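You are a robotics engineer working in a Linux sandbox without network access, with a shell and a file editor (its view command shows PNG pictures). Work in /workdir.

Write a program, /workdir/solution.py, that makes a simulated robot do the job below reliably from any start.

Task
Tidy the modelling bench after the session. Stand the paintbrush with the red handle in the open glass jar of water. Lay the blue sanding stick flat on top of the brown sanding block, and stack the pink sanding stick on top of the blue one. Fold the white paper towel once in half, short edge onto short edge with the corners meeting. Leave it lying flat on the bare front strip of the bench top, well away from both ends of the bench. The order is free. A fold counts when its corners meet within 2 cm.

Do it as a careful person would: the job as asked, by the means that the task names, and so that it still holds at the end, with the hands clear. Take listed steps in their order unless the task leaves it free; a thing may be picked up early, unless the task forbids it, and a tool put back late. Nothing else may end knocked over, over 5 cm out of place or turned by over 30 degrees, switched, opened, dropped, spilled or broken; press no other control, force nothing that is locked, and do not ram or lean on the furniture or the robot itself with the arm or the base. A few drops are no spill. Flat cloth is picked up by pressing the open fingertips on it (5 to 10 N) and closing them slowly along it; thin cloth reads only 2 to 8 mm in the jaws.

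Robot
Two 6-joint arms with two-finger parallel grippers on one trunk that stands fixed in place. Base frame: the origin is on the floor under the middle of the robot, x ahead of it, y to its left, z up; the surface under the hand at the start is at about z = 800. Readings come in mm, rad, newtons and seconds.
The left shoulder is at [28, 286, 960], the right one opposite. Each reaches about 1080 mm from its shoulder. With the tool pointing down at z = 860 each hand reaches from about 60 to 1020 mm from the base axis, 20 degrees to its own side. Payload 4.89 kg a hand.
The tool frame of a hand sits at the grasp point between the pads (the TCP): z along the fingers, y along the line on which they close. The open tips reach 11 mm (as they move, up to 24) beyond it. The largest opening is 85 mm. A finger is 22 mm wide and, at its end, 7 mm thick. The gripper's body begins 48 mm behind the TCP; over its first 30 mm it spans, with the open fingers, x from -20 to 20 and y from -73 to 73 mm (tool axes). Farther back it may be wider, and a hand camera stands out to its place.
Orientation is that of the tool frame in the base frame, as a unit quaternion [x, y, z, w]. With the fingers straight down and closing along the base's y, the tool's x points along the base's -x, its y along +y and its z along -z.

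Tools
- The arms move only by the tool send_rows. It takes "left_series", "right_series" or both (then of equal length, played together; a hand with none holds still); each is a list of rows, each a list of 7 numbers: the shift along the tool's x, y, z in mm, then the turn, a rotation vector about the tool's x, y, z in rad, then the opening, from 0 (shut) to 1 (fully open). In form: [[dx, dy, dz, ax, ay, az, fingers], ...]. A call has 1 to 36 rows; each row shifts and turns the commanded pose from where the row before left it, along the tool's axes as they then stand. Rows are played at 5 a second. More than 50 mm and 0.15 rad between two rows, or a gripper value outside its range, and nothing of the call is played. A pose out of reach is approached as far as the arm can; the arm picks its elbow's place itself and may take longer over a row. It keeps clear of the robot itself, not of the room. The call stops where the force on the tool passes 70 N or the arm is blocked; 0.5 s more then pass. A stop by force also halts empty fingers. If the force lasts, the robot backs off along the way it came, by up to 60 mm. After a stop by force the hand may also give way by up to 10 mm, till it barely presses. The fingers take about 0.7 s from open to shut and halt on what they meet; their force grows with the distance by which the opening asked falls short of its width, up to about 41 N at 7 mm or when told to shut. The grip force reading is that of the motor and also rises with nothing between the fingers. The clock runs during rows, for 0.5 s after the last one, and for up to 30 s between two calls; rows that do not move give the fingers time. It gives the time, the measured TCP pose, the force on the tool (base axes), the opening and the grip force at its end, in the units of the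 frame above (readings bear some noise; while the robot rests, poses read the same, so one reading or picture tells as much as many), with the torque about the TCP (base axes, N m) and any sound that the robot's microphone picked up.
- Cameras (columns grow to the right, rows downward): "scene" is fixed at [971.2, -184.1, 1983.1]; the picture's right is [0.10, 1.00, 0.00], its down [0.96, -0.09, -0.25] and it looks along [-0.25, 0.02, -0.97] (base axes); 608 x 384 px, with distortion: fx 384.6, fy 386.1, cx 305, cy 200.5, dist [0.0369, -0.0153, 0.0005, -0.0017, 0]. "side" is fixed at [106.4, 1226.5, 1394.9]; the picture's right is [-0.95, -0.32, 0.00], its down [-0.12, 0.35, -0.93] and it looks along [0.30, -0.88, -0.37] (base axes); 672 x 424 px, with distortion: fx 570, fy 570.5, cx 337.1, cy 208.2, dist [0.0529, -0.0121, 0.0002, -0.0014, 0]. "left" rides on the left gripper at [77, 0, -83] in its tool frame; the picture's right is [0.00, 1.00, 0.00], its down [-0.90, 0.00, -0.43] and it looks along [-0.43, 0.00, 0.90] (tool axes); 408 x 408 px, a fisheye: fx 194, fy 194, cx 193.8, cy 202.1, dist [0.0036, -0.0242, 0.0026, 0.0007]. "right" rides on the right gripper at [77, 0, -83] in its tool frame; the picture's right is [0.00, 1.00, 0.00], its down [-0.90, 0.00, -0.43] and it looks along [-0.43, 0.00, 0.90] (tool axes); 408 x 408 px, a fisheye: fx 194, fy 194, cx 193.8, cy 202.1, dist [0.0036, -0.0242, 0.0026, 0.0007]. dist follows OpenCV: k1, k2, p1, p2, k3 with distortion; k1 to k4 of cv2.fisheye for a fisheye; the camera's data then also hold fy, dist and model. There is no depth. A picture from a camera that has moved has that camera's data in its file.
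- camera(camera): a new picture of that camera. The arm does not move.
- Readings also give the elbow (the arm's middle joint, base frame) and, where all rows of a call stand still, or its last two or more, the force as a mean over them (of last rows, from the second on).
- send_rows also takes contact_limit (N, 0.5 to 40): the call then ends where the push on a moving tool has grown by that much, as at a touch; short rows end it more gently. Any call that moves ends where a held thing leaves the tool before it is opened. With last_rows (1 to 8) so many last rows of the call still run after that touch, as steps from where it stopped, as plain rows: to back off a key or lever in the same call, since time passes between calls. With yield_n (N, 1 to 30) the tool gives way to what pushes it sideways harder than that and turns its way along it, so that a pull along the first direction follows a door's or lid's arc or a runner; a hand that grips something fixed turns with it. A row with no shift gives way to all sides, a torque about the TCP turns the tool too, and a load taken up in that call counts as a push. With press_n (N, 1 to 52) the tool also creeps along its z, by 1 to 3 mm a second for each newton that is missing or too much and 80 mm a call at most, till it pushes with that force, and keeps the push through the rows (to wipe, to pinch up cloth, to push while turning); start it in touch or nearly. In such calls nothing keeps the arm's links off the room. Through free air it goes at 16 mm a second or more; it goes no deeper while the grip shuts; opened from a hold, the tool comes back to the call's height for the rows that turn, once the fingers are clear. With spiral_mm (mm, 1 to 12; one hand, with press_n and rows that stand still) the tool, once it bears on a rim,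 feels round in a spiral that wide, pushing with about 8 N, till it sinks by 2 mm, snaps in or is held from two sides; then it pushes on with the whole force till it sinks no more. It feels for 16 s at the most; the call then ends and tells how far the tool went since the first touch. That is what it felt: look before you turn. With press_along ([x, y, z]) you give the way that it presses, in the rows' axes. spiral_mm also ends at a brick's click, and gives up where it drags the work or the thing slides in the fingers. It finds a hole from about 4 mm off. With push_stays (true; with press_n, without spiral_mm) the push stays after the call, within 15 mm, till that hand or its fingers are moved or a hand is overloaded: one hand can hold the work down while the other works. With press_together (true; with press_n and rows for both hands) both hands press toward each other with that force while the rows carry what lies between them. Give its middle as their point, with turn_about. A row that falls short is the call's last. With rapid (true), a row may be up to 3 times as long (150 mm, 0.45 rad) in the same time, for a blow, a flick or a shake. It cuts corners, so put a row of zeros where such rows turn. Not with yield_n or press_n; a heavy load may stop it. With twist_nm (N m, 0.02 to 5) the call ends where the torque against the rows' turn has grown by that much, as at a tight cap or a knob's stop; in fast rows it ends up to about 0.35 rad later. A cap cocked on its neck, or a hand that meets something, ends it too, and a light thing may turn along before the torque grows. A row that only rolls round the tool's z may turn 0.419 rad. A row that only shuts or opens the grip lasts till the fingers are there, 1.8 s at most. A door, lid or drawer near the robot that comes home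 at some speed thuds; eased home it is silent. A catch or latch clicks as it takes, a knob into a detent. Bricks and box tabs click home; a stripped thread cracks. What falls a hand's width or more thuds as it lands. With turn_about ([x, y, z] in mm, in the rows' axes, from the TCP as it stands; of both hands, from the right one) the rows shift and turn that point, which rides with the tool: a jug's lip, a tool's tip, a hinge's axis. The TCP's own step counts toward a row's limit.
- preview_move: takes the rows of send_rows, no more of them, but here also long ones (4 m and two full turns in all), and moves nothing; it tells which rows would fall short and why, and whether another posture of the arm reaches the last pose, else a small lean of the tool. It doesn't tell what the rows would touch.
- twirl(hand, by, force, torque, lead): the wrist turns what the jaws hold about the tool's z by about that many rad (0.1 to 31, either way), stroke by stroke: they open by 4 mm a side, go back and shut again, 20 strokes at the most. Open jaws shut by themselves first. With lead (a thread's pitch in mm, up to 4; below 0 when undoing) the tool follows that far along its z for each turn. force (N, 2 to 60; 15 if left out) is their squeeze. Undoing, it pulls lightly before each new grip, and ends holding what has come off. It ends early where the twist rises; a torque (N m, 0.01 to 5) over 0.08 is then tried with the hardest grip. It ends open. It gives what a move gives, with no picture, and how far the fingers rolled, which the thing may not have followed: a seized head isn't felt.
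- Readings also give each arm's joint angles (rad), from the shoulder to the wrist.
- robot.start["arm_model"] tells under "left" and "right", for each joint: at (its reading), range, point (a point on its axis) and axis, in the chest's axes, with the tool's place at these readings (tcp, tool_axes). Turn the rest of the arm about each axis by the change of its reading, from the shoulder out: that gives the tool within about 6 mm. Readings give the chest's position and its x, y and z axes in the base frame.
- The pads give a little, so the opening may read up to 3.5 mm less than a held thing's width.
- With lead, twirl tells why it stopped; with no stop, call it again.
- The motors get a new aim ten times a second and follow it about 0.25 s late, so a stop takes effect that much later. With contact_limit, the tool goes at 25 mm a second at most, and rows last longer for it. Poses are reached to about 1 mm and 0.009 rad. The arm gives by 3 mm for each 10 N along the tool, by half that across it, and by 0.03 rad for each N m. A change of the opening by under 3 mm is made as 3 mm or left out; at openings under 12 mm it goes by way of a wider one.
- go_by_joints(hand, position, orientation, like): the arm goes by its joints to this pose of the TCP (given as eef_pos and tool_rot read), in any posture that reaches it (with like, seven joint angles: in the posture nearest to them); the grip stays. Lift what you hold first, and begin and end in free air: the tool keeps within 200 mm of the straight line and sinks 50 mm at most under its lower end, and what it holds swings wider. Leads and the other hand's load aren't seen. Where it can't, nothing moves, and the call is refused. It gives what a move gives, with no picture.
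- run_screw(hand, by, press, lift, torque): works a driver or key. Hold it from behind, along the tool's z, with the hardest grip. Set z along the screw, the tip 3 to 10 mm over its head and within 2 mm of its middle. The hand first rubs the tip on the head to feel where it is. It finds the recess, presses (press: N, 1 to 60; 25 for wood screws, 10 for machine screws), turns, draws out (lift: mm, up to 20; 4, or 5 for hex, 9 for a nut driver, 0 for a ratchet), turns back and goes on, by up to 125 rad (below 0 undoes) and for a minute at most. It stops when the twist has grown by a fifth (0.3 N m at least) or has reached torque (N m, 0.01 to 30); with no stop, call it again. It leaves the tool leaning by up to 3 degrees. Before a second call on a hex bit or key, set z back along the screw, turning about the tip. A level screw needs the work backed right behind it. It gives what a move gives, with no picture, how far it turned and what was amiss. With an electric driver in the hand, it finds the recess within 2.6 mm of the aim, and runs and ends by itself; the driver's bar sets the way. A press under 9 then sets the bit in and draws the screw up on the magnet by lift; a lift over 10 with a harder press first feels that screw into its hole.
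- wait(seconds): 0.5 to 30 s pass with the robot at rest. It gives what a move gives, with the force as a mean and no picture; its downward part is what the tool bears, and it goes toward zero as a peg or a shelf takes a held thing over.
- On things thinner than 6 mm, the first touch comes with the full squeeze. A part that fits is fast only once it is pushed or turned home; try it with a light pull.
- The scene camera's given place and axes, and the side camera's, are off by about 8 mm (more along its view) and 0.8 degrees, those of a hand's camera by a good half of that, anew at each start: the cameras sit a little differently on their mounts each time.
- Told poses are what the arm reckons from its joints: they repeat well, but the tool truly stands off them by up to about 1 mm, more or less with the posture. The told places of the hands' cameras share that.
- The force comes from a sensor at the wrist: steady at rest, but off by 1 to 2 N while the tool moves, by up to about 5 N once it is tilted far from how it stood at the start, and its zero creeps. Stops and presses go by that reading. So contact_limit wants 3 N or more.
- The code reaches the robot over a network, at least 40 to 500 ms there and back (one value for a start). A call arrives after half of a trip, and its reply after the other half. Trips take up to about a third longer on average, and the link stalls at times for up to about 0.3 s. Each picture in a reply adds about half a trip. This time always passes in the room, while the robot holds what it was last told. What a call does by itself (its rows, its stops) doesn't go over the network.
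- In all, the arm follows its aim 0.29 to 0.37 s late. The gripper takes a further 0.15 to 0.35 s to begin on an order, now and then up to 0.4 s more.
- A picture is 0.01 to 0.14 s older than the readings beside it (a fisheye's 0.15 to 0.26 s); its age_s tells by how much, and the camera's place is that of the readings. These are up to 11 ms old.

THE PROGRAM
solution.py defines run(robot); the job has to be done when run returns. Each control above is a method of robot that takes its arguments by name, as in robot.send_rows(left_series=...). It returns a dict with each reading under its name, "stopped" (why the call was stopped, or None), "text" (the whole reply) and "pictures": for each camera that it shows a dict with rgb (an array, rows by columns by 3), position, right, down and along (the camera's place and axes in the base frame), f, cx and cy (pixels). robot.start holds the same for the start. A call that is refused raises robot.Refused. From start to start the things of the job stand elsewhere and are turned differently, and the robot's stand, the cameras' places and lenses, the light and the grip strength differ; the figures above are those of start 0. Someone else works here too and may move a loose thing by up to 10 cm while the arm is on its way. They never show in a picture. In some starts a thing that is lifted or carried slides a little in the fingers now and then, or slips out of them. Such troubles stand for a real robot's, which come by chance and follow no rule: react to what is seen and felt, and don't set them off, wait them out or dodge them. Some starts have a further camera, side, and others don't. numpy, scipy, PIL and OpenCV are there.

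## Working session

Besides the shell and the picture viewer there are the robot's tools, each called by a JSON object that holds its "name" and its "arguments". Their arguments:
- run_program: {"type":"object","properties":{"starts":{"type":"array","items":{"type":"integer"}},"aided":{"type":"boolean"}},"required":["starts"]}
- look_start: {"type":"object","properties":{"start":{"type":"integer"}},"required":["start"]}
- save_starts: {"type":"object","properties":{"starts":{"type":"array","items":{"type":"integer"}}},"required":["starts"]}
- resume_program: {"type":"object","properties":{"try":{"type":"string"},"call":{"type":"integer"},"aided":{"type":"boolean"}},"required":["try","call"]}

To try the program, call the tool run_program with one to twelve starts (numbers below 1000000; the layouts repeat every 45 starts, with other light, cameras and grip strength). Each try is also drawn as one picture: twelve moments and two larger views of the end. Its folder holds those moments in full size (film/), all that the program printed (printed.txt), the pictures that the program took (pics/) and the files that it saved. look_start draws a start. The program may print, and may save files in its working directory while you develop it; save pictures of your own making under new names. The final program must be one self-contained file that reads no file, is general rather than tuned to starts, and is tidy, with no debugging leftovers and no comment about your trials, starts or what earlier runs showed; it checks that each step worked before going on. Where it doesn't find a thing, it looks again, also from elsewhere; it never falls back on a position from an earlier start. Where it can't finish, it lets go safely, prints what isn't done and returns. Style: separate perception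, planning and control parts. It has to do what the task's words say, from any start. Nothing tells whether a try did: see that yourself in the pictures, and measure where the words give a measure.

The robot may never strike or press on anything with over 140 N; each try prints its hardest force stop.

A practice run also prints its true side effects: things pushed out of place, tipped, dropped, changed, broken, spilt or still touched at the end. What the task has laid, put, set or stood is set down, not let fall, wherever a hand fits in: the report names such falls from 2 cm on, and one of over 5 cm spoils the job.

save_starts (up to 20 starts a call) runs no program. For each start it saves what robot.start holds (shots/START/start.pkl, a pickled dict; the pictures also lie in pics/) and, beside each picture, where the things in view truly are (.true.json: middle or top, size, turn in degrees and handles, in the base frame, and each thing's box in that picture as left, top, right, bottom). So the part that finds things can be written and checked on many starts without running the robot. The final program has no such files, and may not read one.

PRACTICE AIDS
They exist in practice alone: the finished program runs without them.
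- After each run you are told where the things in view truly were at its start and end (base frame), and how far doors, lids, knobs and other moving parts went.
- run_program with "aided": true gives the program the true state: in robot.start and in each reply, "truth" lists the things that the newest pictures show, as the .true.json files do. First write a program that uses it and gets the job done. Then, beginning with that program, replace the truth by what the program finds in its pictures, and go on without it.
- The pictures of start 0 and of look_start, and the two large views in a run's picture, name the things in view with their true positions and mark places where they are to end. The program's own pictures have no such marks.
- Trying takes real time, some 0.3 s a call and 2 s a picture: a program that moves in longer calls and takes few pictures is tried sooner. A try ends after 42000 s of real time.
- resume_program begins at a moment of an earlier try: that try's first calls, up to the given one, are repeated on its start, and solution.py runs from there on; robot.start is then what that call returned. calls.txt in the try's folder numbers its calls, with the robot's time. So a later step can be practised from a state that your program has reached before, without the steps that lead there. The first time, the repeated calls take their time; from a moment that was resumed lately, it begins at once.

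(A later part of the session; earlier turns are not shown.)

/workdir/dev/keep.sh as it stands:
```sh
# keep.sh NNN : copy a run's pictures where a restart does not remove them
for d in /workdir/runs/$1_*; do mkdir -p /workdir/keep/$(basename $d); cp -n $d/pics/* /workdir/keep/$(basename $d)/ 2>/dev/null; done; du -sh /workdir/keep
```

{"name": "run_program", "arguments": {"starts": [2044,2047,2048,2050,2069,2029,2031,2033,2034,2051]}}

```text
start 2044: the program ran to its end; ended at 503 s after 192 calls; force stops 0; side effects: none; picture: runs/024_start2044/film.png
truly, at the start (base frame, mm): wide brush middle [681.0, -470.0, 804.0], turned 71.0 degrees; rinse jar middle [601.0, -262.0, 837.0], turned 153.0 degrees; medium sanding stick middle [630.0, 220.0, 804.0], turned 99.0 degrees; coarse sanding block middle [964.0, -205.0, 817.0], turned 22.0 degrees; fine sanding stick middle [601.0, 457.0, 804.0], turned 155.0 degrees; paper towel middle [620.0, 0.0, 801.0], its own corners [[486.0, -86.0, 803.0], [764.0, -69.0, 804.0], [755.0, 86.0, 800.0], [476.0, 69.0, 803.0]], 100% lying open; bench front top [595.0, -50.0, 800.0], turned -90.0 degrees; twin booster model middle [853.0, 47.0, 818.0], turned -126.0 degrees
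truly, at the end (base frame, mm): wide brush middle [625.0, -254.0, 883.0], turned -164.0 degrees; rinse jar middle [601.0, -262.0, 837.0], turned 153.0 degrees; medium sanding stick middle [965.0, -205.0, 836.0], turned 22.0 degrees; coarse sanding block middle [964.0, -205.0, 817.0], turned 22.0 degrees; fine sanding stick middle [966.0, -207.0, 844.0], turned 21.0 degrees; paper towel middle [603.0, 0.0, 801.0], its own corners [[543.0, -83.0, 804.0], [536.0, -73.0, 800.0], [541.0, 82.0, 800.0], [535.0, 72.0, 804.0]], 48% lying open; bench front top [595.0, -50.0, 800.0], turned -90.0 degrees; paint shaker plug middle [600.0, 803.0, 880.0], turned 0.0 degrees; vice screw bar middle [445.0, -840.0, 846.0], turned to 0.0 degrees (shut 0.0, open 200.0); vice jaw middle [532.0, -840.0, 850.0], slid to 0.0 (shut 0.0, open 80.0)
truly, parts that move: black clamp handle turns from 0 (shut) to 40 (open) degrees: -0 at the start, -0 to -0 on the way, -0 at the end; booth fan switch turns from -13 (shut) to 13 (open) degrees: -13 at the start, -13 to -13 on the way, -13 at the end; booth light switch turns from -13 (shut) to 13 (open) degrees: -13 at the start, -13 to -13 on the way, -13 at the end; vice screw bar turns from 0 (shut) to 200 (open) degrees: 0 at the start, 0 to 0 on the way, 0 at the end; vice jaw slides from 0 (shut) to 80 (open) mm: 0 at the start, 0 to 0 on the way, 0 at the end; shaker switch turns from -13 (shut) to 13 (open) degrees: -13 at the start, -13 to -13 on the way, -13 at the end; turntable plate turns from 0 (shut) to 360 (open) degrees: 0 at the start, 0 to 0 on the way, 0 at the end; shaker jar holder turns from -50 (shut) to 50 (open) degrees: 0 at the start, 0 to 0 on the way, 0 at the end
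the paper towel cannot be found
Not done: folding the paper towel

start 2047: the program ran to its end; ended at 286 s after 129 calls; force stops 0; side effects: none; picture: runs/024_start2047/film.png
truly, at the start (base frame, mm): wide brush middle [469.0, -311.0, 804.0], turned 79.0 degrees; rinse jar middle [646.0, -378.0, 837.0], turned 144.0 degrees; medium sanding stick middle [572.0, 411.0, 804.0], turned -29.0 degrees; coarse sanding block middle [937.0, -155.0, 817.0], turned 72.0 degrees; fine sanding stick middle [625.0, 273.0, 804.0], turned -85.0 degrees; paper towel middle [620.0, 0.0, 801.0], its own corners [[486.0, -86.0, 803.0], [764.0, -69.0, 804.0], [755.0, 86.0, 800.0], [476.0, 69.0, 803.0]], 100% lying open; bench front top [595.0, -50.0, 800.0], turned -90.0 degrees; twin booster model middle [853.0, 47.0, 818.0], turned -126.0 degrees
truly, at the end (base frame, mm): wide brush middle [671.0, -374.0, 883.0], turned -175.0 degrees; rinse jar middle [646.0, -378.0, 837.0], turned 144.0 degrees; medium sanding stick middle [937.0, -156.0, 836.0], turned 58.0 degrees; coarse sanding block middle [937.0, -155.0, 817.0], turned 72.0 degrees; fine sanding stick middle [937.0, -158.0, 844.0], turned -122.0 degrees; paper towel middle [603.0, 1.0, 801.0], its own corners [[540.0, -78.0, 804.0], [536.0, -78.0, 800.0], [535.0, 77.0, 800.0], [538.0, 77.0, 804.0]], 51% lying open; bench front top [595.0, -50.0, 800.0], turned -90.0 degrees; paint shaker plug middle [600.0, 803.0, 880.0], turned 0.0 degrees; vice screw bar middle [445.0, -840.0, 846.0], turned to 0.0 degrees (shut 0.0, open 200.0); vice jaw middle [532.0, -840.0, 850.0], slid to 0.0 (shut 0.0, open 80.0)
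truly, parts that move: black clamp handle turns from 0 (shut) to 40 (open) degrees: -0 at the start, -0 to -0 on the way, -0 at the end; booth fan switch turns from -13 (shut) to 13 (open) degrees: -13 at the start, -13 to -13 on the way, -13 at the end; booth light switch turns from -13 (shut) to 13 (open) degrees: -13 at the start, -13 to -13 on the way, -13 at the end; vice screw bar turns from 0 (shut) to 200 (open) degrees: 0 at the start, 0 to 0 on the way, 0 at the end; shaker switch turns from -13 (shut) to 13 (open) degrees: -13 at the start, -13 to -13 on the way, -13 at the end; vice jaw slides from 0 (shut) to 80 (open) mm: 0 at the start, 0 to 0 on the way, 0 at the end
The bench is tidy.

start 2048: the program ran to its end; ended at 257 s after 114 calls; force stops 0; side effects: none; picture: runs/024_start2048/film.png
truly, at the start (base frame, mm): wide brush middle [496.0, -369.0, 804.0], turned -82.0 degrees; rinse jar middle [695.0, -311.0, 837.0], turned 115.0 degrees; medium sanding stick middle [624.0, 398.0, 804.0], turned -123.0 degrees; coarse sanding block middle [890.0, -166.0, 817.0], turned -127.0 degrees; fine sanding stick middle [622.0, 266.0, 804.0], turned 174.0 degrees; paper towel middle [620.0, 0.0, 801.0], its own corners [[486.0, -86.0, 803.0], [764.0, -69.0, 804.0], [755.0, 86.0, 800.0], [476.0, 69.0, 803.0]], 100% lying open; bench front top [595.0, -50.0, 800.0], turned -90.0 degrees; display base middle [830.0, -325.0, 810.0], turned -90.0 degrees
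truly, at the end (base frame, mm): wide brush middle [720.0, -308.0, 883.0], turned -173.0 degrees; rinse jar middle [695.0, -311.0, 837.0], turned 114.0 degrees; medium sanding stick middle [890.0, -165.0, 836.0], turned -127.0 degrees; coarse sanding block middle [890.0, -166.0, 817.0], turned -127.0 degrees; fine sanding stick middle [889.0, -166.0, 844.0], turned -127.0 degrees; paper towel middle [602.0, -1.0, 802.0], its own corners [[539.0, -82.0, 804.0], [538.0, -78.0, 800.0], [537.0, 77.0, 800.0], [534.0, 73.0, 804.0]], 47% lying open; bench front top [595.0, -50.0, 800.0], turned -90.0 degrees; vice screw bar middle [445.0, -840.0, 846.0], turned to 0.0 degrees (shut 0.0, open 200.0); vice jaw middle [532.0, -840.0, 850.0], slid to 0.0 (shut 0.0, open 80.0)
truly, parts that move: black clamp handle turns from 0 (shut) to 40 (open) degrees: -0 at the start, -0 to -0 on the way, -0 at the end; booth fan switch turns from -13 (shut) to 13 (open) degrees: -13 at the start, -13 to -13 on the way, -13 at the end; booth light switch turns from -13 (shut) to 13 (open) degrees: -13 at the start, -13 to -13 on the way, -13 at the end; shaker switch turns from -13 (shut) to 13 (open) degrees: -13 at the start, -13 to -13 on the way, -13 at the end; vice screw bar turns from 0 (shut) to 200 (open) degrees: 0 at the start, 0 to 0 on the way, 0 at the end; vice jaw slides from 0 (shut) to 80 (open) mm: 0 at the start, 0 to 0 on the way, 0 at the end
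The bench is tidy.

start 2050: the program ran to its end; ended at 398 s after 159 calls; force stops 0; side effects: none; picture: runs/024_start2050/film.png
truly, at the start (base frame, mm): wide brush middle [498.0, -497.0, 804.0], turned 110.0 degrees; rinse jar middle [575.0, -302.0, 837.0], turned 114.0 degrees; medium sanding stick middle [564.0, 361.0, 804.0], turned -74.0 degrees; coarse sanding block middle [771.0, -115.0, 817.0], turned 0.0 degrees; fine sanding stick middle [464.0, 500.0, 804.0], turned 42.0 degrees; paper towel middle [520.0, 0.0, 801.0], its own corners [[386.0, -86.0, 803.0], [664.0, -69.0, 804.0], [655.0, 86.0, 800.0], [376.0, 69.0, 803.0]], 100% lying open; bench front top [495.0, -50.0, 800.0], turned -90.0 degrees; display base middle [730.0, -325.0, 810.0], turned -90.0 degrees; twin booster model middle [753.0, 46.0, 818.0], turned -126.0 degrees
truly, at the end (base frame, mm): wide brush middle [600.0, -296.0, 883.0], turned -165.0 degrees; rinse jar middle [575.0, -302.0, 837.0], turned 114.0 degrees; medium sanding stick middle [770.0, -115.0, 836.0], turned 0.0 degrees; coarse sanding block middle [771.0, -115.0, 817.0], turned 0.0 degrees; fine sanding stick middle [770.0, -115.0, 844.0], turned 179.0 degrees; paper towel middle [517.0, -1.0, 802.0], its own corners [[456.0, -83.0, 804.0], [452.0, -77.0, 800.0], [452.0, 78.0, 800.0], [448.0, 72.0, 804.0]], 48% lying open; bench front top [495.0, -50.0, 800.0], turned -90.0 degrees; paint shaker plug middle [500.0, 803.0, 880.0], turned 0.0 degrees; stirring stick middle [665.0, 470.0, 801.0], turned -87.0 degrees; paint shaker cord middle [616.0, 704.0, 807.0]; vice jaw middle [432.0, -840.0, 850.0], slid to 0.0 (shut 0.0, open 80.0); vice screw bar middle [345.0, -840.0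, 846.0], turned to 0.0 degrees (shut 0.0, open 200.0); reflector lamp plug middle [615.0, 803.0, 880.0], turned 0.0 degrees; coarse sanding stick middle [725.0, 520.0, 804.0], turned -93.0 degrees; unpainted model wing middle [700.0, 375.0, 802.0], turned -95.0 degrees; shaker switch middle [748.0, 566.0, 832.0], turned to -13.0 degrees (shut -13.0, open 13.0)
truly, parts that move: black clamp handle turns from 0 (shut) to 40 (open) degrees: -0 at the start, -0 to -0 on the way, -0 at the end; booth fan switch turns from -13 (shut) to 13 (open) degrees: -13 at the start, -13 to -13 on the way, -13 at the end; booth light switch turns from -13 (shut) to 13 (open) degrees: -13 at the start, -13 to -13 on the way, -13 at the end; vice jaw slides from 0 (shut) to 80 (open) mm: 0 at the start, 0 to 0 on the way, 0 at the end; vice screw bar turns from 0 (shut) to 200 (open) degrees: 0 at the start, 0 to 0 on the way, 0 at the end; shaker switch turns from -13 (shut) to 13 (open) degrees: -13 at the start, -13 to -13 on the way, -13 at the end
Setback: the pink sanding stick is not where it was
The bench is tidy.

start 2069: the program ran to its end; ended at 259 s after 112 calls; force stops 0; side effects: none; picture: runs/024_start2069/film.png
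truly, at the start (base frame, mm): wide brush middle [457.0, -390.0, 804.0], turned 55.0 degrees; rinse jar middle [408.0, -209.0, 837.0], turned -148.0 degrees; medium sanding stick middle [579.0, 346.0, 804.0], turned -88.0 degrees; coarse sanding block middle [795.0, -184.0, 817.0], turned -43.0 degrees; fine sanding stick middle [551.0, 229.0, 804.0], turned -18.0 degrees; paper towel middle [520.0, 0.0, 801.0], its own corners [[386.0, -86.0, 803.0], [664.0, -69.0, 804.0], [655.0, 86.0, 800.0], [376.0, 69.0, 803.0]], 100% lying open; bench front top [495.0, -50.0, 800.0], turned -90.0 degrees; twin booster model middle [753.0, 47.0, 818.0], turned -126.0 degrees; display base middle [730.0, -325.0, 810.0], turned -90.0 degrees; round brush middle [751.0, -444.0, 804.0], turned 4.0 degrees; fine brush middle [760.0, -477.0, 804.0], turned 7.0 degrees; booth fan switch middle [754.0, -536.0, 831.0], turned to -13.0 degrees (shut -13.0, open 13.0); black clamp handle middle [775.0, 305.0, 807.0], turned to -0.0 degrees (shut 0.0, open 40.0)
truly, at the end (base frame, mm): wide brush middle [394.0, -188.0, 883.0], turned -59.0 degrees; rinse jar middle [408.0, -209.0, 837.0], turned -149.0 degrees; medium sanding stick middle [793.0, -184.0, 836.0], turned -43.0 degrees; coarse sanding block middle [795.0, -184.0, 817.0], turned -43.0 degrees; fine sanding stick middle [793.0, -183.0, 844.0], turned -43.0 degrees; paper towel middle [518.0, -1.0, 803.0], its own corners [[455.0, -84.0, 804.0], [454.0, -75.0, 800.0], [457.0, 80.0, 800.0], [448.0, 71.0, 804.0]], 48% lying open; bench front top [495.0, -50.0, 800.0], turned -90.0 degrees; paint shaker plug middle [500.0, 803.0, 880.0], turned 0.0 degrees; stirring stick middle [665.0, 470.0, 801.0], turned -87.0 degrees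; paint shaker cord middle [616.0, 704.0, 807.0]; vice jaw middle [432.0, -840.0, 850.0], slid to 0.0 (shut 0.0, open 80.0); vice screw bar middle [345.0, -840.0, 846.0], turned to 0.0 degrees (shut 0.0, open 200.0); reflector lamp plug middle [615.0, 803.0, 880.0], turned 0.0 degrees; coarse sanding stick middle [725.0, 520.0, 804.0], turned -93.0 degrees; unpainted model wing middle [700.0, 375.0, 802.0], turned -95.0 degrees; shaker switch middle [748.0, 566.0, 832.0], turned to -13.0 degrees (shut -13.0, open 13.0)
truly, parts that move: booth fan switch turns from -13 (shut) to 13 (open) degrees: -13 at the start, -13 to -13 on the way, -13 at the end; black clamp handle turns from 0 (shut) to 40 (open) degrees: -0 at the start, -0 to -0 on the way, -0 at the end; booth light switch turns from -13 (shut) to 13 (open) degrees: -13 at the start, -13 to -13 on the way, -13 at the end; shaker switch turns from -13 (shut) to 13 (open) degrees: -13 at the start, -13 to -13 on the way, -13 at the end; vice jaw slides from 0 (shut) to 80 (open) mm: 0 at the start, 0 to 0 on the way, 0 at the end; vice screw bar turns from 0 (shut) to 200 (open) degrees: 0 at the start, 0 to 0 on the way, 0 at the end
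The bench is tidy.

start 2029: the program ran to its end; ended at 369 s after 134 calls; force stops 0; side effects: none; picture: runs/024_start2029/film.png
truly, at the start (base frame, mm): wide brush middle [525.0, -290.0, 804.0], turned 38.0 degrees; rinse jar middle [677.0, -352.0, 837.0], turned -58.0 degrees; medium sanding stick middle [526.0, 261.0, 804.0], turned 16.0 degrees; coarse sanding block middle [830.0, -236.0, 817.0], turned 59.0 degrees; fine sanding stick middle [580.0, 403.0, 804.0], turned 19.0 degrees; paper towel middle [620.0, -50.0, 801.0], its own corners [[486.0, -136.0, 803.0], [764.0, -119.0, 804.0], [755.0, 36.0, 800.0], [476.0, 19.0, 803.0]], 100% lying open; bench front top [595.0, -100.0, 800.0], turned -90.0 degrees
truly, at the end (base frame, mm): wide brush middle [702.0, -349.0, 883.0], turned -174.0 degrees; rinse jar middle [677.0, -352.0, 837.0], turned -58.0 degrees; medium sanding stick middle [830.0, -235.0, 836.0], turned 59.0 degrees; coarse sanding block middle [830.0, -236.0, 817.0], turned 59.0 degrees; fine sanding stick middle [830.0, -235.0, 844.0], turned 59.0 degrees; paper towel middle [605.0, -2.0, 802.0], its own corners [[544.0, -86.0, 804.0], [541.0, -75.0, 800.0], [544.0, 80.0, 800.0], [533.0, 69.0, 804.0]], 47% lying open; bench front top [595.0, -100.0, 800.0], turned -90.0 degrees; paint shaker plug middle [600.0, 753.0, 880.0], turned 0.0 degrees; reflector lamp plug middle [715.0, 753.0, 880.0], turned 0.0 degrees; paint shaker cord middle [716.0, 654.0, 807.0]; vice screw bar middle [445.0, -890.0, 846.0], turned to 0.0 degrees (shut 0.0, open 200.0)
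truly, parts that move: black clamp handle turns from 0 (shut) to 40 (open) degrees: -0 at the start, -0 to -0 on the way, -0 at the end; booth fan switch turns from -13 (shut) to 13 (open) degrees: -13 at the start, -13 to -13 on the way, -13 at the end; booth light switch turns from -13 (shut) to 13 (open) degrees: -13 at the start, -13 to -13 on the way, -13 at the end; shaker switch turns from -13 (shut) to 13 (open) degrees: -13 at the start, -13 to -13 on the way, -13 at the end; vice screw bar turns from 0 (shut) to 200 (open) degrees: 0 at the start, 0 to 0 on the way, 0 at the end; vice jaw slides from 0 (shut) to 80 (open) mm: 0 at the start, 0 to 0 on the way, 0 at the end
The bench is tidy.

start 2031: the program ran to its end; ended at 263 s after 114 calls; force stops 0; side effects: none; picture: runs/024_start2031/film.png
truly, at the start (base frame, mm): wide brush middle [661.0, -442.0, 804.0], turned 137.0 degrees; rinse jar middle [488.0, -466.0, 837.0], turned -152.0 degrees; medium sanding stick middle [656.0, 249.0, 804.0], turned -165.0 degrees; coarse sanding block middle [1003.0, -237.0, 817.0], turned -141.0 degrees; fine sanding stick middle [569.0, 412.0, 804.0], turned 52.0 degrees; paper towel middle [620.0, -50.0, 801.0], its own corners [[486.0, -136.0, 803.0], [764.0, -119.0, 804.0], [755.0, 36.0, 800.0], [476.0, 18.0, 803.0]], 100% lying open; bench front top [595.0, -100.0, 800.0], turned -90.0 degrees; display base middle [830.0, -375.0, 810.0], turned -90.0 degrees
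truly, at the end (base frame, mm): wide brush middle [504.0, -486.0, 883.0], turned 128.0 degrees; rinse jar middle [488.0, -466.0, 837.0], turned -152.0 degrees; medium sanding stick middle [1001.0, -237.0, 836.0], turned -141.0 degrees; coarse sanding block middle [1003.0, -237.0, 817.0], turned -141.0 degrees; fine sanding stick middle [999.0, -238.0, 844.0], turned 39.0 degrees; paper towel middle [605.0, 1.0, 801.0], its own corners [[542.0, -77.0, 803.0], [538.0, -75.0, 800.0], [541.0, 80.0, 800.0], [542.0, 78.0, 804.0]], 47% lying open; bench front top [595.0, -100.0, 800.0], turned -90.0 degrees; paint shaker cord middle [716.0, 654.0, 807.0]; vice screw bar middle [445.0, -890.0, 846.0], turned to 0.0 degrees (shut 0.0, open 200.0)
truly, parts that move: black clamp handle turns from 0 (shut) to 40 (open) degrees: -0 at the start, -0 to -0 on the way, -0 at the end; booth fan switch turns from -13 (shut) to 13 (open) degrees: -13 at the start, -13 to -13 on the way, -13 at the end; booth light switch turns from -13 (shut) to 13 (open) degrees: -13 at the start, -13 to -13 on the way, -13 at the end; daylight lamp switch turns from -13 (shut) to 13 (open) degrees: 13 at the start, 13 to 13 on the way, 13 at the end; shaker switch turns from -13 (shut) to 13 (open) degrees: -13 at the start, -13 to -13 on the way, -13 at the end; vice jaw slides from 0 (shut) to 80 (open) mm: 0 at the start, 0 to 0 on the way, 0 at the end; vice screw bar turns from 0 (shut) to 200 (open) degrees: 0 at the start, 0 to 0 on the way, 0 at the end
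The bench is tidy.

start 2033: the program ran to its end; ended at 246 s after 111 calls; force stops 0; side effects: none; picture: runs/024_start2033/film.png
truly, at the start (base frame, mm): wide brush middle [293.0, -295.0, 804.0], turned -49.0 degrees; rinse jar middle [367.0, -475.0, 837.0], turned 106.0 degrees; medium sanding stick middle [284.0, 264.0, 804.0], turned -11.0 degrees; coarse sanding block middle [727.0, -245.0, 817.0], turned 166.0 degrees; fine sanding stick middle [426.0, 373.0, 804.0], turned 19.0 degrees; paper towel middle [370.0, -50.0, 801.0], its own corners [[236.0, -136.0, 803.0], [514.0, -119.0, 804.0], [505.0, 36.0, 800.0], [226.0, 19.0, 803.0]], 100% lying open; bench front top [345.0, -100.0, 800.0], turned -90.0 degrees; display base middle [580.0, -375.0, 810.0], turned -90.0 degrees; round brush middle [601.0, -494.0, 804.0], turned 4.0 degrees; fine brush middle [610.0, -527.0, 804.0], turned 7.0 degrees; booth fan switch middle [603.0, -586.0, 831.0], turned to -13.0 degrees (shut -13.0, open 13.0); thinner cap middle [885.0, -455.0, 918.0], turned -80.0 degrees; booth light switch middle [603.0, -614.0, 831.0], turned to -13.0 degrees (shut -13.0, open 13.0); cement brush cap middle [875.0, -375.0, 831.0], turned -98.0 degrees; twin booster model middle [603.0, -4.0, 818.0], turned -126.0 degrees; thinner bottle middle [885.0, -455.0, 861.0], turned -80.0 degrees
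truly, at the end (base frame, mm): wide brush middle [380.0, -453.0, 883.0], turned -121.0 degrees; rinse jar middle [367.0, -475.0, 837.0], turned 106.0 degrees; medium sanding stick middle [726.0, -246.0, 836.0], turned 167.0 degrees; coarse sanding block middle [727.0, -245.0, 817.0], turned 166.0 degrees; fine sanding stick middle [725.0, -246.0, 844.0], turned -14.0 degrees; paper towel middle [366.0, -50.0, 801.0], its own corners [[304.0, -131.0, 804.0], [298.0, -124.0, 800.0], [302.0, 31.0, 800.0], [299.0, 23.0, 804.0]], 50% lying open; bench front top [345.0, -100.0, 800.0], turned -90.0 degrees; paint shaker cord middle [466.0, 654.0, 807.0]; stirring stick middle [515.0, 420.0, 801.0], turned -87.0 degrees; shaker switch middle [598.0, 516.0, 832.0], turned to -13.0 degrees (shut -13.0, open 13.0); booth fan switch middle [603.0, -586.0, 831.0], turned to -13.0 degrees (shut -13.0, open 13.0); coarse sanding stick middle [575.0, 470.0, 804.0], turned -93.0 degrees; booth light switch middle [603.0, -614.0, 831.0], turned to -13.0 degrees (shut -13.0, open 13.0); shaker jar holder middle [665.0, 550.0, 872.0], turned to 0.0 degrees (shut -50.0, open 50.0); round brush middle [601.0, -494.0, 804.0], turned 4.0 degrees; fine brush middle [610.0, -527.0, 804.0], turned 7.0 degrees
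truly, parts that move: booth fan switch turns from -13 (shut) to 13 (open) degrees: -13 at the start, -13 to -13 on the way, -13 at the end; booth light switch turns from -13 (shut) to 13 (open) degrees: -13 at the start, -13 to -13 on the way, -13 at the end; black clamp handle turns from 0 (shut) to 40 (open) degrees: -0 at the start, -0 to -0 on the way, -0 at the end; daylight lamp switch turns from -13 (shut) to 13 (open) degrees: 13 at the start, 13 to 13 on the way, 13 at the end; shaker switch turns from -13 (shut) to 13 (open) degrees: -13 at the start, -13 to -13 on the way, -13 at the end; shaker jar holder turns from -50 (shut) to 50 (open) degrees: 0 at the start, 0 to 0 on the way, 0 at the end
The bench is tidy.

start 2034: the program ran to its end; ended at 261 s after 114 calls; force stops 0; side effects: none; picture: runs/024_start2034/film.png
truly, at the start (base frame, mm): wide brush middle [465.0, -483.0, 804.0], turned -163.0 degrees; rinse jar middle [518.0, -254.0, 837.0], turned 145.0 degrees; medium sanding stick middle [418.0, 226.0, 804.0], turned 156.0 degrees; coarse sanding block middle [722.0, -194.0, 817.0], turned 89.0 degrees; fine sanding stick middle [433.0, 457.0, 804.0], turned -58.0 degrees; paper towel middle [520.0, 0.0, 801.0], its own corners [[386.0, -86.0, 803.0], [664.0, -69.0, 804.0], [655.0, 86.0, 800.0], [376.0, 69.0, 803.0]], 100% lying open; bench front top [495.0, -50.0, 800.0], turned -90.0 degrees; display base middle [730.0, -325.0, 810.0], turned -90.0 degrees; round brush middle [751.0, -444.0, 804.0], turned 4.0 degrees; fine brush middle [760.0, -477.0, 804.0], turned 7.0 degrees
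truly, at the end (base frame, mm): wide brush middle [544.0, -256.0, 883.0], turned 179.0 degrees; rinse jar middle [518.0, -254.0, 837.0], turned 145.0 degrees; medium sanding stick middle [722.0, -193.0, 836.0], turned 89.0 degrees; coarse sanding block middle [722.0, -194.0, 817.0], turned 89.0 degrees; fine sanding stick middle [722.0, -192.0, 844.0], turned 88.0 degrees; paper towel middle [517.0, 0.0, 801.0], its own corners [[454.0, -77.0, 804.0], [448.0, -77.0, 800.0], [449.0, 78.0, 800.0], [454.0, 77.0, 804.0]], 50% lying open; bench front top [495.0, -50.0, 800.0], turned -90.0 degrees; paint shaker plug middle [500.0, 803.0, 880.0], turned 0.0 degrees; stirring stick middle [665.0, 470.0, 801.0], turned -87.0 degrees; paint shaker cord middle [616.0, 704.0, 807.0]; vice jaw middle [432.0, -840.0, 850.0], slid to 0.0 (shut 0.0, open 80.0); vice screw bar middle [345.0, -840.0, 846.0], turned to 0.0 degrees (shut 0.0, open 200.0); reflector lamp plug middle [615.0, 803.0, 880.0], turned 0.0 degrees; coarse sanding stick middle [725.0, 520.0, 804.0], turned -93.0 degrees; unpainted model wing middle [700.0, 375.0, 802.0], turned -95.0 degrees; shaker switch middle [748.0, 566.0, 832.0], turned to -13.0 degrees (shut -13.0, open 13.0)
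truly, parts that move: black clamp handle turns from 0 (shut) to 40 (open) degrees: -0 at the start, -0 to -0 on the way, -0 at the end; booth fan switch turns from -13 (shut) to 13 (open) degrees: -13 at the start, -13 to -13 on the way, -13 at the end; vice jaw slides from 0 (shut) to 80 (open) mm: 0 at the start, 0 to 0 on the way, 0 at the end; vice screw bar turns from 0 (shut) to 200 (open) degrees: 0 at the start, 0 to 0 on the way, 0 at the end; shaker switch turns from -13 (shut) to 13 (open) degrees: -13 at the start, -13 to -13 on the way, -13 at the end; booth light switch turns from -13 (shut) to 13 (open) degrees: -13 at the start, -13 to -13 on the way, -13 at the end
The bench is tidy.

start 2051: the program ran to its end; ended at 684 s after 285 calls; force stops 0; side effects: none; picture: runs/024_start2051/film.png
truly, at the start (base frame, mm): wide brush middle [285.0, -489.0, 804.0], turned -85.0 degrees; rinse jar middle [372.0, -360.0, 837.0], turned 38.0 degrees; medium sanding stick middle [300.0, 397.0, 804.0], turned 61.0 degrees; coarse sanding block middle [827.0, -101.0, 817.0], turned -172.0 degrees; fine sanding stick middle [510.0, 265.0, 804.0], turned 118.0 degrees; paper towel middle [420.0, 0.0, 801.0], its own corners [[286.0, -86.0, 803.0], [564.0, -69.0, 804.0], [555.0, 86.0, 800.0], [276.0, 69.0, 803.0]], 100% lying open; bench front top [395.0, -50.0, 800.0], turned -90.0 degrees; booth fan switch middle [654.0, -536.0, 831.0], turned to -13.0 degrees (shut -13.0, open 13.0); booth light switch middle [654.0, -564.0, 831.0], turned to -13.0 degrees (shut -13.0, open 13.0); fine brush middle [660.0, -477.0, 804.0], turned 7.0 degrees; round brush middle [651.0, -444.0, 804.0], turned 4.0 degrees; display base middle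 [630.0, -325.0, 810.0], turned -90.0 degrees; twin booster model middle [653.0, 46.0, 818.0], turned -126.0 degrees; thinner cap middle [935.0, -405.0, 918.0], turned -80.0 degrees; curled sandpaper middle [710.0, 23.0, 804.0], its own corners [[710.0, 52.0, 802.0], [684.0, 12.0, 802.0], [711.0, -6.0, 802.0], [737.0, 35.0, 802.0]], 100% lying open; cutting mat middle [722.0, 1.0, 801.0], turned -90.0 degrees
truly, at the end (base frame, mm): wide brush middle [377.0, -335.0, 883.0], turned -103.0 degrees; rinse jar middle [372.0, -360.0, 837.0], turned 38.0 degrees; medium sanding stick middle [826.0, -99.0, 836.0], turned -171.0 degrees; coarse sanding block middle [827.0, -101.0, 817.0], turned -172.0 degrees; fine sanding stick middle [822.0, -99.0, 844.0], turned 9.0 degrees; paper towel middle [416.0, -2.0, 801.0], its own corners [[355.0, -83.0, 804.0], [352.0, -80.0, 800.0], [349.0, 75.0, 800.0], [349.0, 72.0, 804.0]], 47% lying open; bench front top [395.0, -50.0, 800.0], turned -90.0 degrees; stirring stick middle [565.0, 470.0, 801.0], turned -87.0 degrees; paint shaker plug middle [400.0, 803.0, 880.0], turned 0.0 degrees; paint shaker cord middle [516.0, 704.0, 807.0]; shaker switch middle [648.0, 566.0, 832.0], turned to -13.0 degrees (shut -13.0, open 13.0); coarse sanding stick middle [625.0, 520.0, 804.0], turned -93.0 degrees; reflector lamp plug middle [515.0, 803.0, 880.0], turned 0.0 degrees; unpainted model wing middle [600.0, 375.0, 802.0], turned -95.0 degrees; fine brush middle [660.0, -477.0, 804.0], turned 7.0 degrees; round brush middle [651.0, -444.0, 804.0], turned 4.0 degrees
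truly, parts that move: booth fan switch turns from -13 (shut) to 13 (open) degrees: -13 at the start, -13 to -13 on the way, -13 at the end; booth light switch turns from -13 (shut) to 13 (open) degrees: -13 at the start, -13 to -13 on the way, -13 at the end; black clamp handle turns from 0 (shut) to 40 (open) degrees: -0 at the start, -0 to -0 on the way, -0 at the end; vice jaw slides from 0 (shut) to 80 (open) mm: 0 at the start, 0 to 0 on the way, 0 at the end; shaker switch turns from -13 (shut) to 13 (open) degrees: -13 at the start, -13 to -13 on the way, -13 at the end; daylight lamp switch turns from -13 (shut) to 13 (open) degrees: 13 at the start, 13 to 13 on the way, 13 at the end; vice screw bar turns from 0 (shut) to 200 (open) degrees: 0 at the start, 0 to 0 on the way, 0 at the end
Setback: the paper towel is not where it was
Setback: the paper towel is not where it was
Setback: the paper towel is not where it was
Setback: the paper towel is not where it was
Setback: the paper towel is not where it was
Setback: the paper towel is not where it was
Setback: the paper towel is not where it was
Setback: the paper towel is not where it was
Setback: the paper towel is not where it was
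Setback: the paper towel is not where it was
The bench is tidy.
```

```bash
cd /workdir; sh dev/keep.sh 024; cd dev; cat data.py | head -40; cat mkcal.py; ls ../runs/024_start2051; ls ../runs/024_start2051/pics | grep png | sed -n '20,50p' | tr '\n' ' '; cat ../runs/024_start2051/pics/004_right.json | head -c 700
```

```text
600M	/workdir/keep
import pickle,glob,os,json,numpy as np,cv2
from scipy.spatial.transform import Rotation
NAMES={'blue':'medium sanding stick','pink':'fine sanding stick','block':'coarse sanding block','jar':'rinse jar','brush':'wide brush','towel':'paper towel'}
def run_dir(r): return sorted(glob.glob(f'/workdir/runs/{r}*'))[0]
def shots(r):
    """list of dict(id,cam,pic,state,truth(all known, newest),fresh(names in this reply))"""
    d=run_dir(r); L=pickle.load(open(d+'/log.pkl','rb'))
    d=d+'/pics' if glob.glob(d+'/pics/*.png') else d.replace('/runs/','/keep/')
    fs=sorted(glob.glob(d+'/*.png')); first=[f for f in fs if os.path.basename(f).startswith('000')]; rest=[f for f in fs if f not in first]
    out=[]; T={}; state=L[0][2]
    for i,(n,kw,rep) in enumerate(L):
        fresh={t['name']:t for t in rep.get('truth',[])}
        if n in('start','camera'): T={**T,**fresh}
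        if 'left_eef_pos' in rep: state=rep
        for cam,p in rep.get('pictures',{}).items():
            f=d+f'/000_{cam}.png' if n=='start' else rest.pop(0)
            assert f.endswith(cam+'.png'),(f,cam)
            p=dict(p); p['rgb']=np.ascontiguousarray(cv2.imread(f)[...,::-1])
            out.append(dict(id=int(os.path.basename(f)[:3]),cam=cam,pic=p,state=state,truth=T,fresh=fresh,i=i))
    return out
def runs(*ns): return [os.path.basename(p) for n in ns for p in sorted(glob.glob(f'/workdir/runs/{n:03d}_*'))]
# mkcal.py N.. : mount calibration of each try of these runs, kept in cal.pkl
from env import *
cal=pickle.load(open('cal.pkl','rb'))
for r in runs(*map(int,sys.argv[1:])):
    if (r,'left') in cal: continue
    S=views_of(r); H=[s for s in S if s['cam'] in HANDS and s['i']>0][:6]
    V={h:[s['view'] for s in H if s['cam']==h] for h in HANDS}
    e=Eyes.__new__(Eyes); e.errors=dict.fromkeys(HANDS,np.eye(4))
    e.calibrate(V,e.rough_bench([s['view'] for s in S if s['i']==0]))
    for h in HANDS: cal[r,h]=e.errors[h]
    cal[r,'bench']=e.bench; print(r,np.round(e.bench[:3,3],1))
pickle.dump(cal,open('cal.pkl','wb'))
calls.txt
film
film.png
pics
printed.txt
solution.py
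047_left.png 055_left.png 058_left.png 060_left.png 066_left.png 070_right.png 073_right.png 076_left.png 077_right.png 079_left.png 080_right.png 089_right.png 091_right.png 095_left.png 096_right.png 098_left.png 099_right.png 108_right.png 110_right.png 114_left.png 115_right.png 117_left.png 118_right.png 126_right.png 129_right.png 133_left.png 134_right.png 136_left.png 137_right.png 145_right.png 148_right.png {"position": [503.9, -197.0, 1136.4], "right": [-0.1984, 0.9801, 0.0009], "down": [0.8861, 0.179, 0.4274], "along": [0.4188, 0.0856, -0.904], "f": 194.0, "cx": 193.8, "cy": 202.1, "fy": 194.0, "dist": [0.0036, -0.0242, 0.0026, 0.0007], "model": "fisheye", "age_s": 0.198}
```

```bash
cd /workdir; ls; ls dev src runs | head -120; wc -l src/* solution.py
```

```text
dev
keep
pics
runs
shots
solution.py
src
start0
versions
view
dev:
aided.sh
build.sh
byc.py
cal.pkl
common.py
data.py
e1.py
e2.py
e3.py
e4.py
env.py
f1.txt
f2.txt
fake.py
fuzz.py
g1.txt
g2.txt
geo.py
held.pkl
held_scores.pkl
keep.sh
logger.py
mkcal.py
moves.py
o0.txt
o1.txt
seqs.pkl
sheet.py
showlog.py
src_019
t1.py
t10.py
t11.py
t12.py
t13.py
t14.py
t15.py
t16.py
t17.py
t18.py
t19.py
t2.py
t20.py
t21.py
t22.py
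t23.py
t24.py
t25.py
t26.py
t27.py
t28.py
t29.py
t3.py
t30.py
t31.py
t32.py
t33.py
t34.py
t35.py
t36.py
t37.py
t38.py
t39.py
t4.py
t40.py
t41.py
t42.py
t43.py
t44.py
t45.py
t46.py
t47.py
t48.py
t49.py
t5.py
t50.py
t51.py
t52.py
t6.py
t7.py
t8.py
t9.py
t_col.py
t_col2.py
t_dev.py
t_kin.py
t_moved.py
teacher.py
tow.py
truth_eyes.py
x1.py
x2.py
x3.py
x_base.py
x_core.py
x_fault.py
x_fault0.py
x_fault1.py

runs:
004_start0
005_start0
005_start3
005_start6
005_start9
006_start0
006_start3
006_start6
006_start9
007_start0
007_start1
007_start2
007_start26
008_start0
008_start1
008_start2
008_start26
009_start1
009_start10
   144 src/a_common.py
   141 src/b_eyes.py
   232 src/b_shapes.py
    95 src/b_view.py
   147 src/c_kin.py
   359 src/c_plan.py
   119 src/d_control.py
   420 src/e_job.py
  1657 solution.py
  3314 total
```

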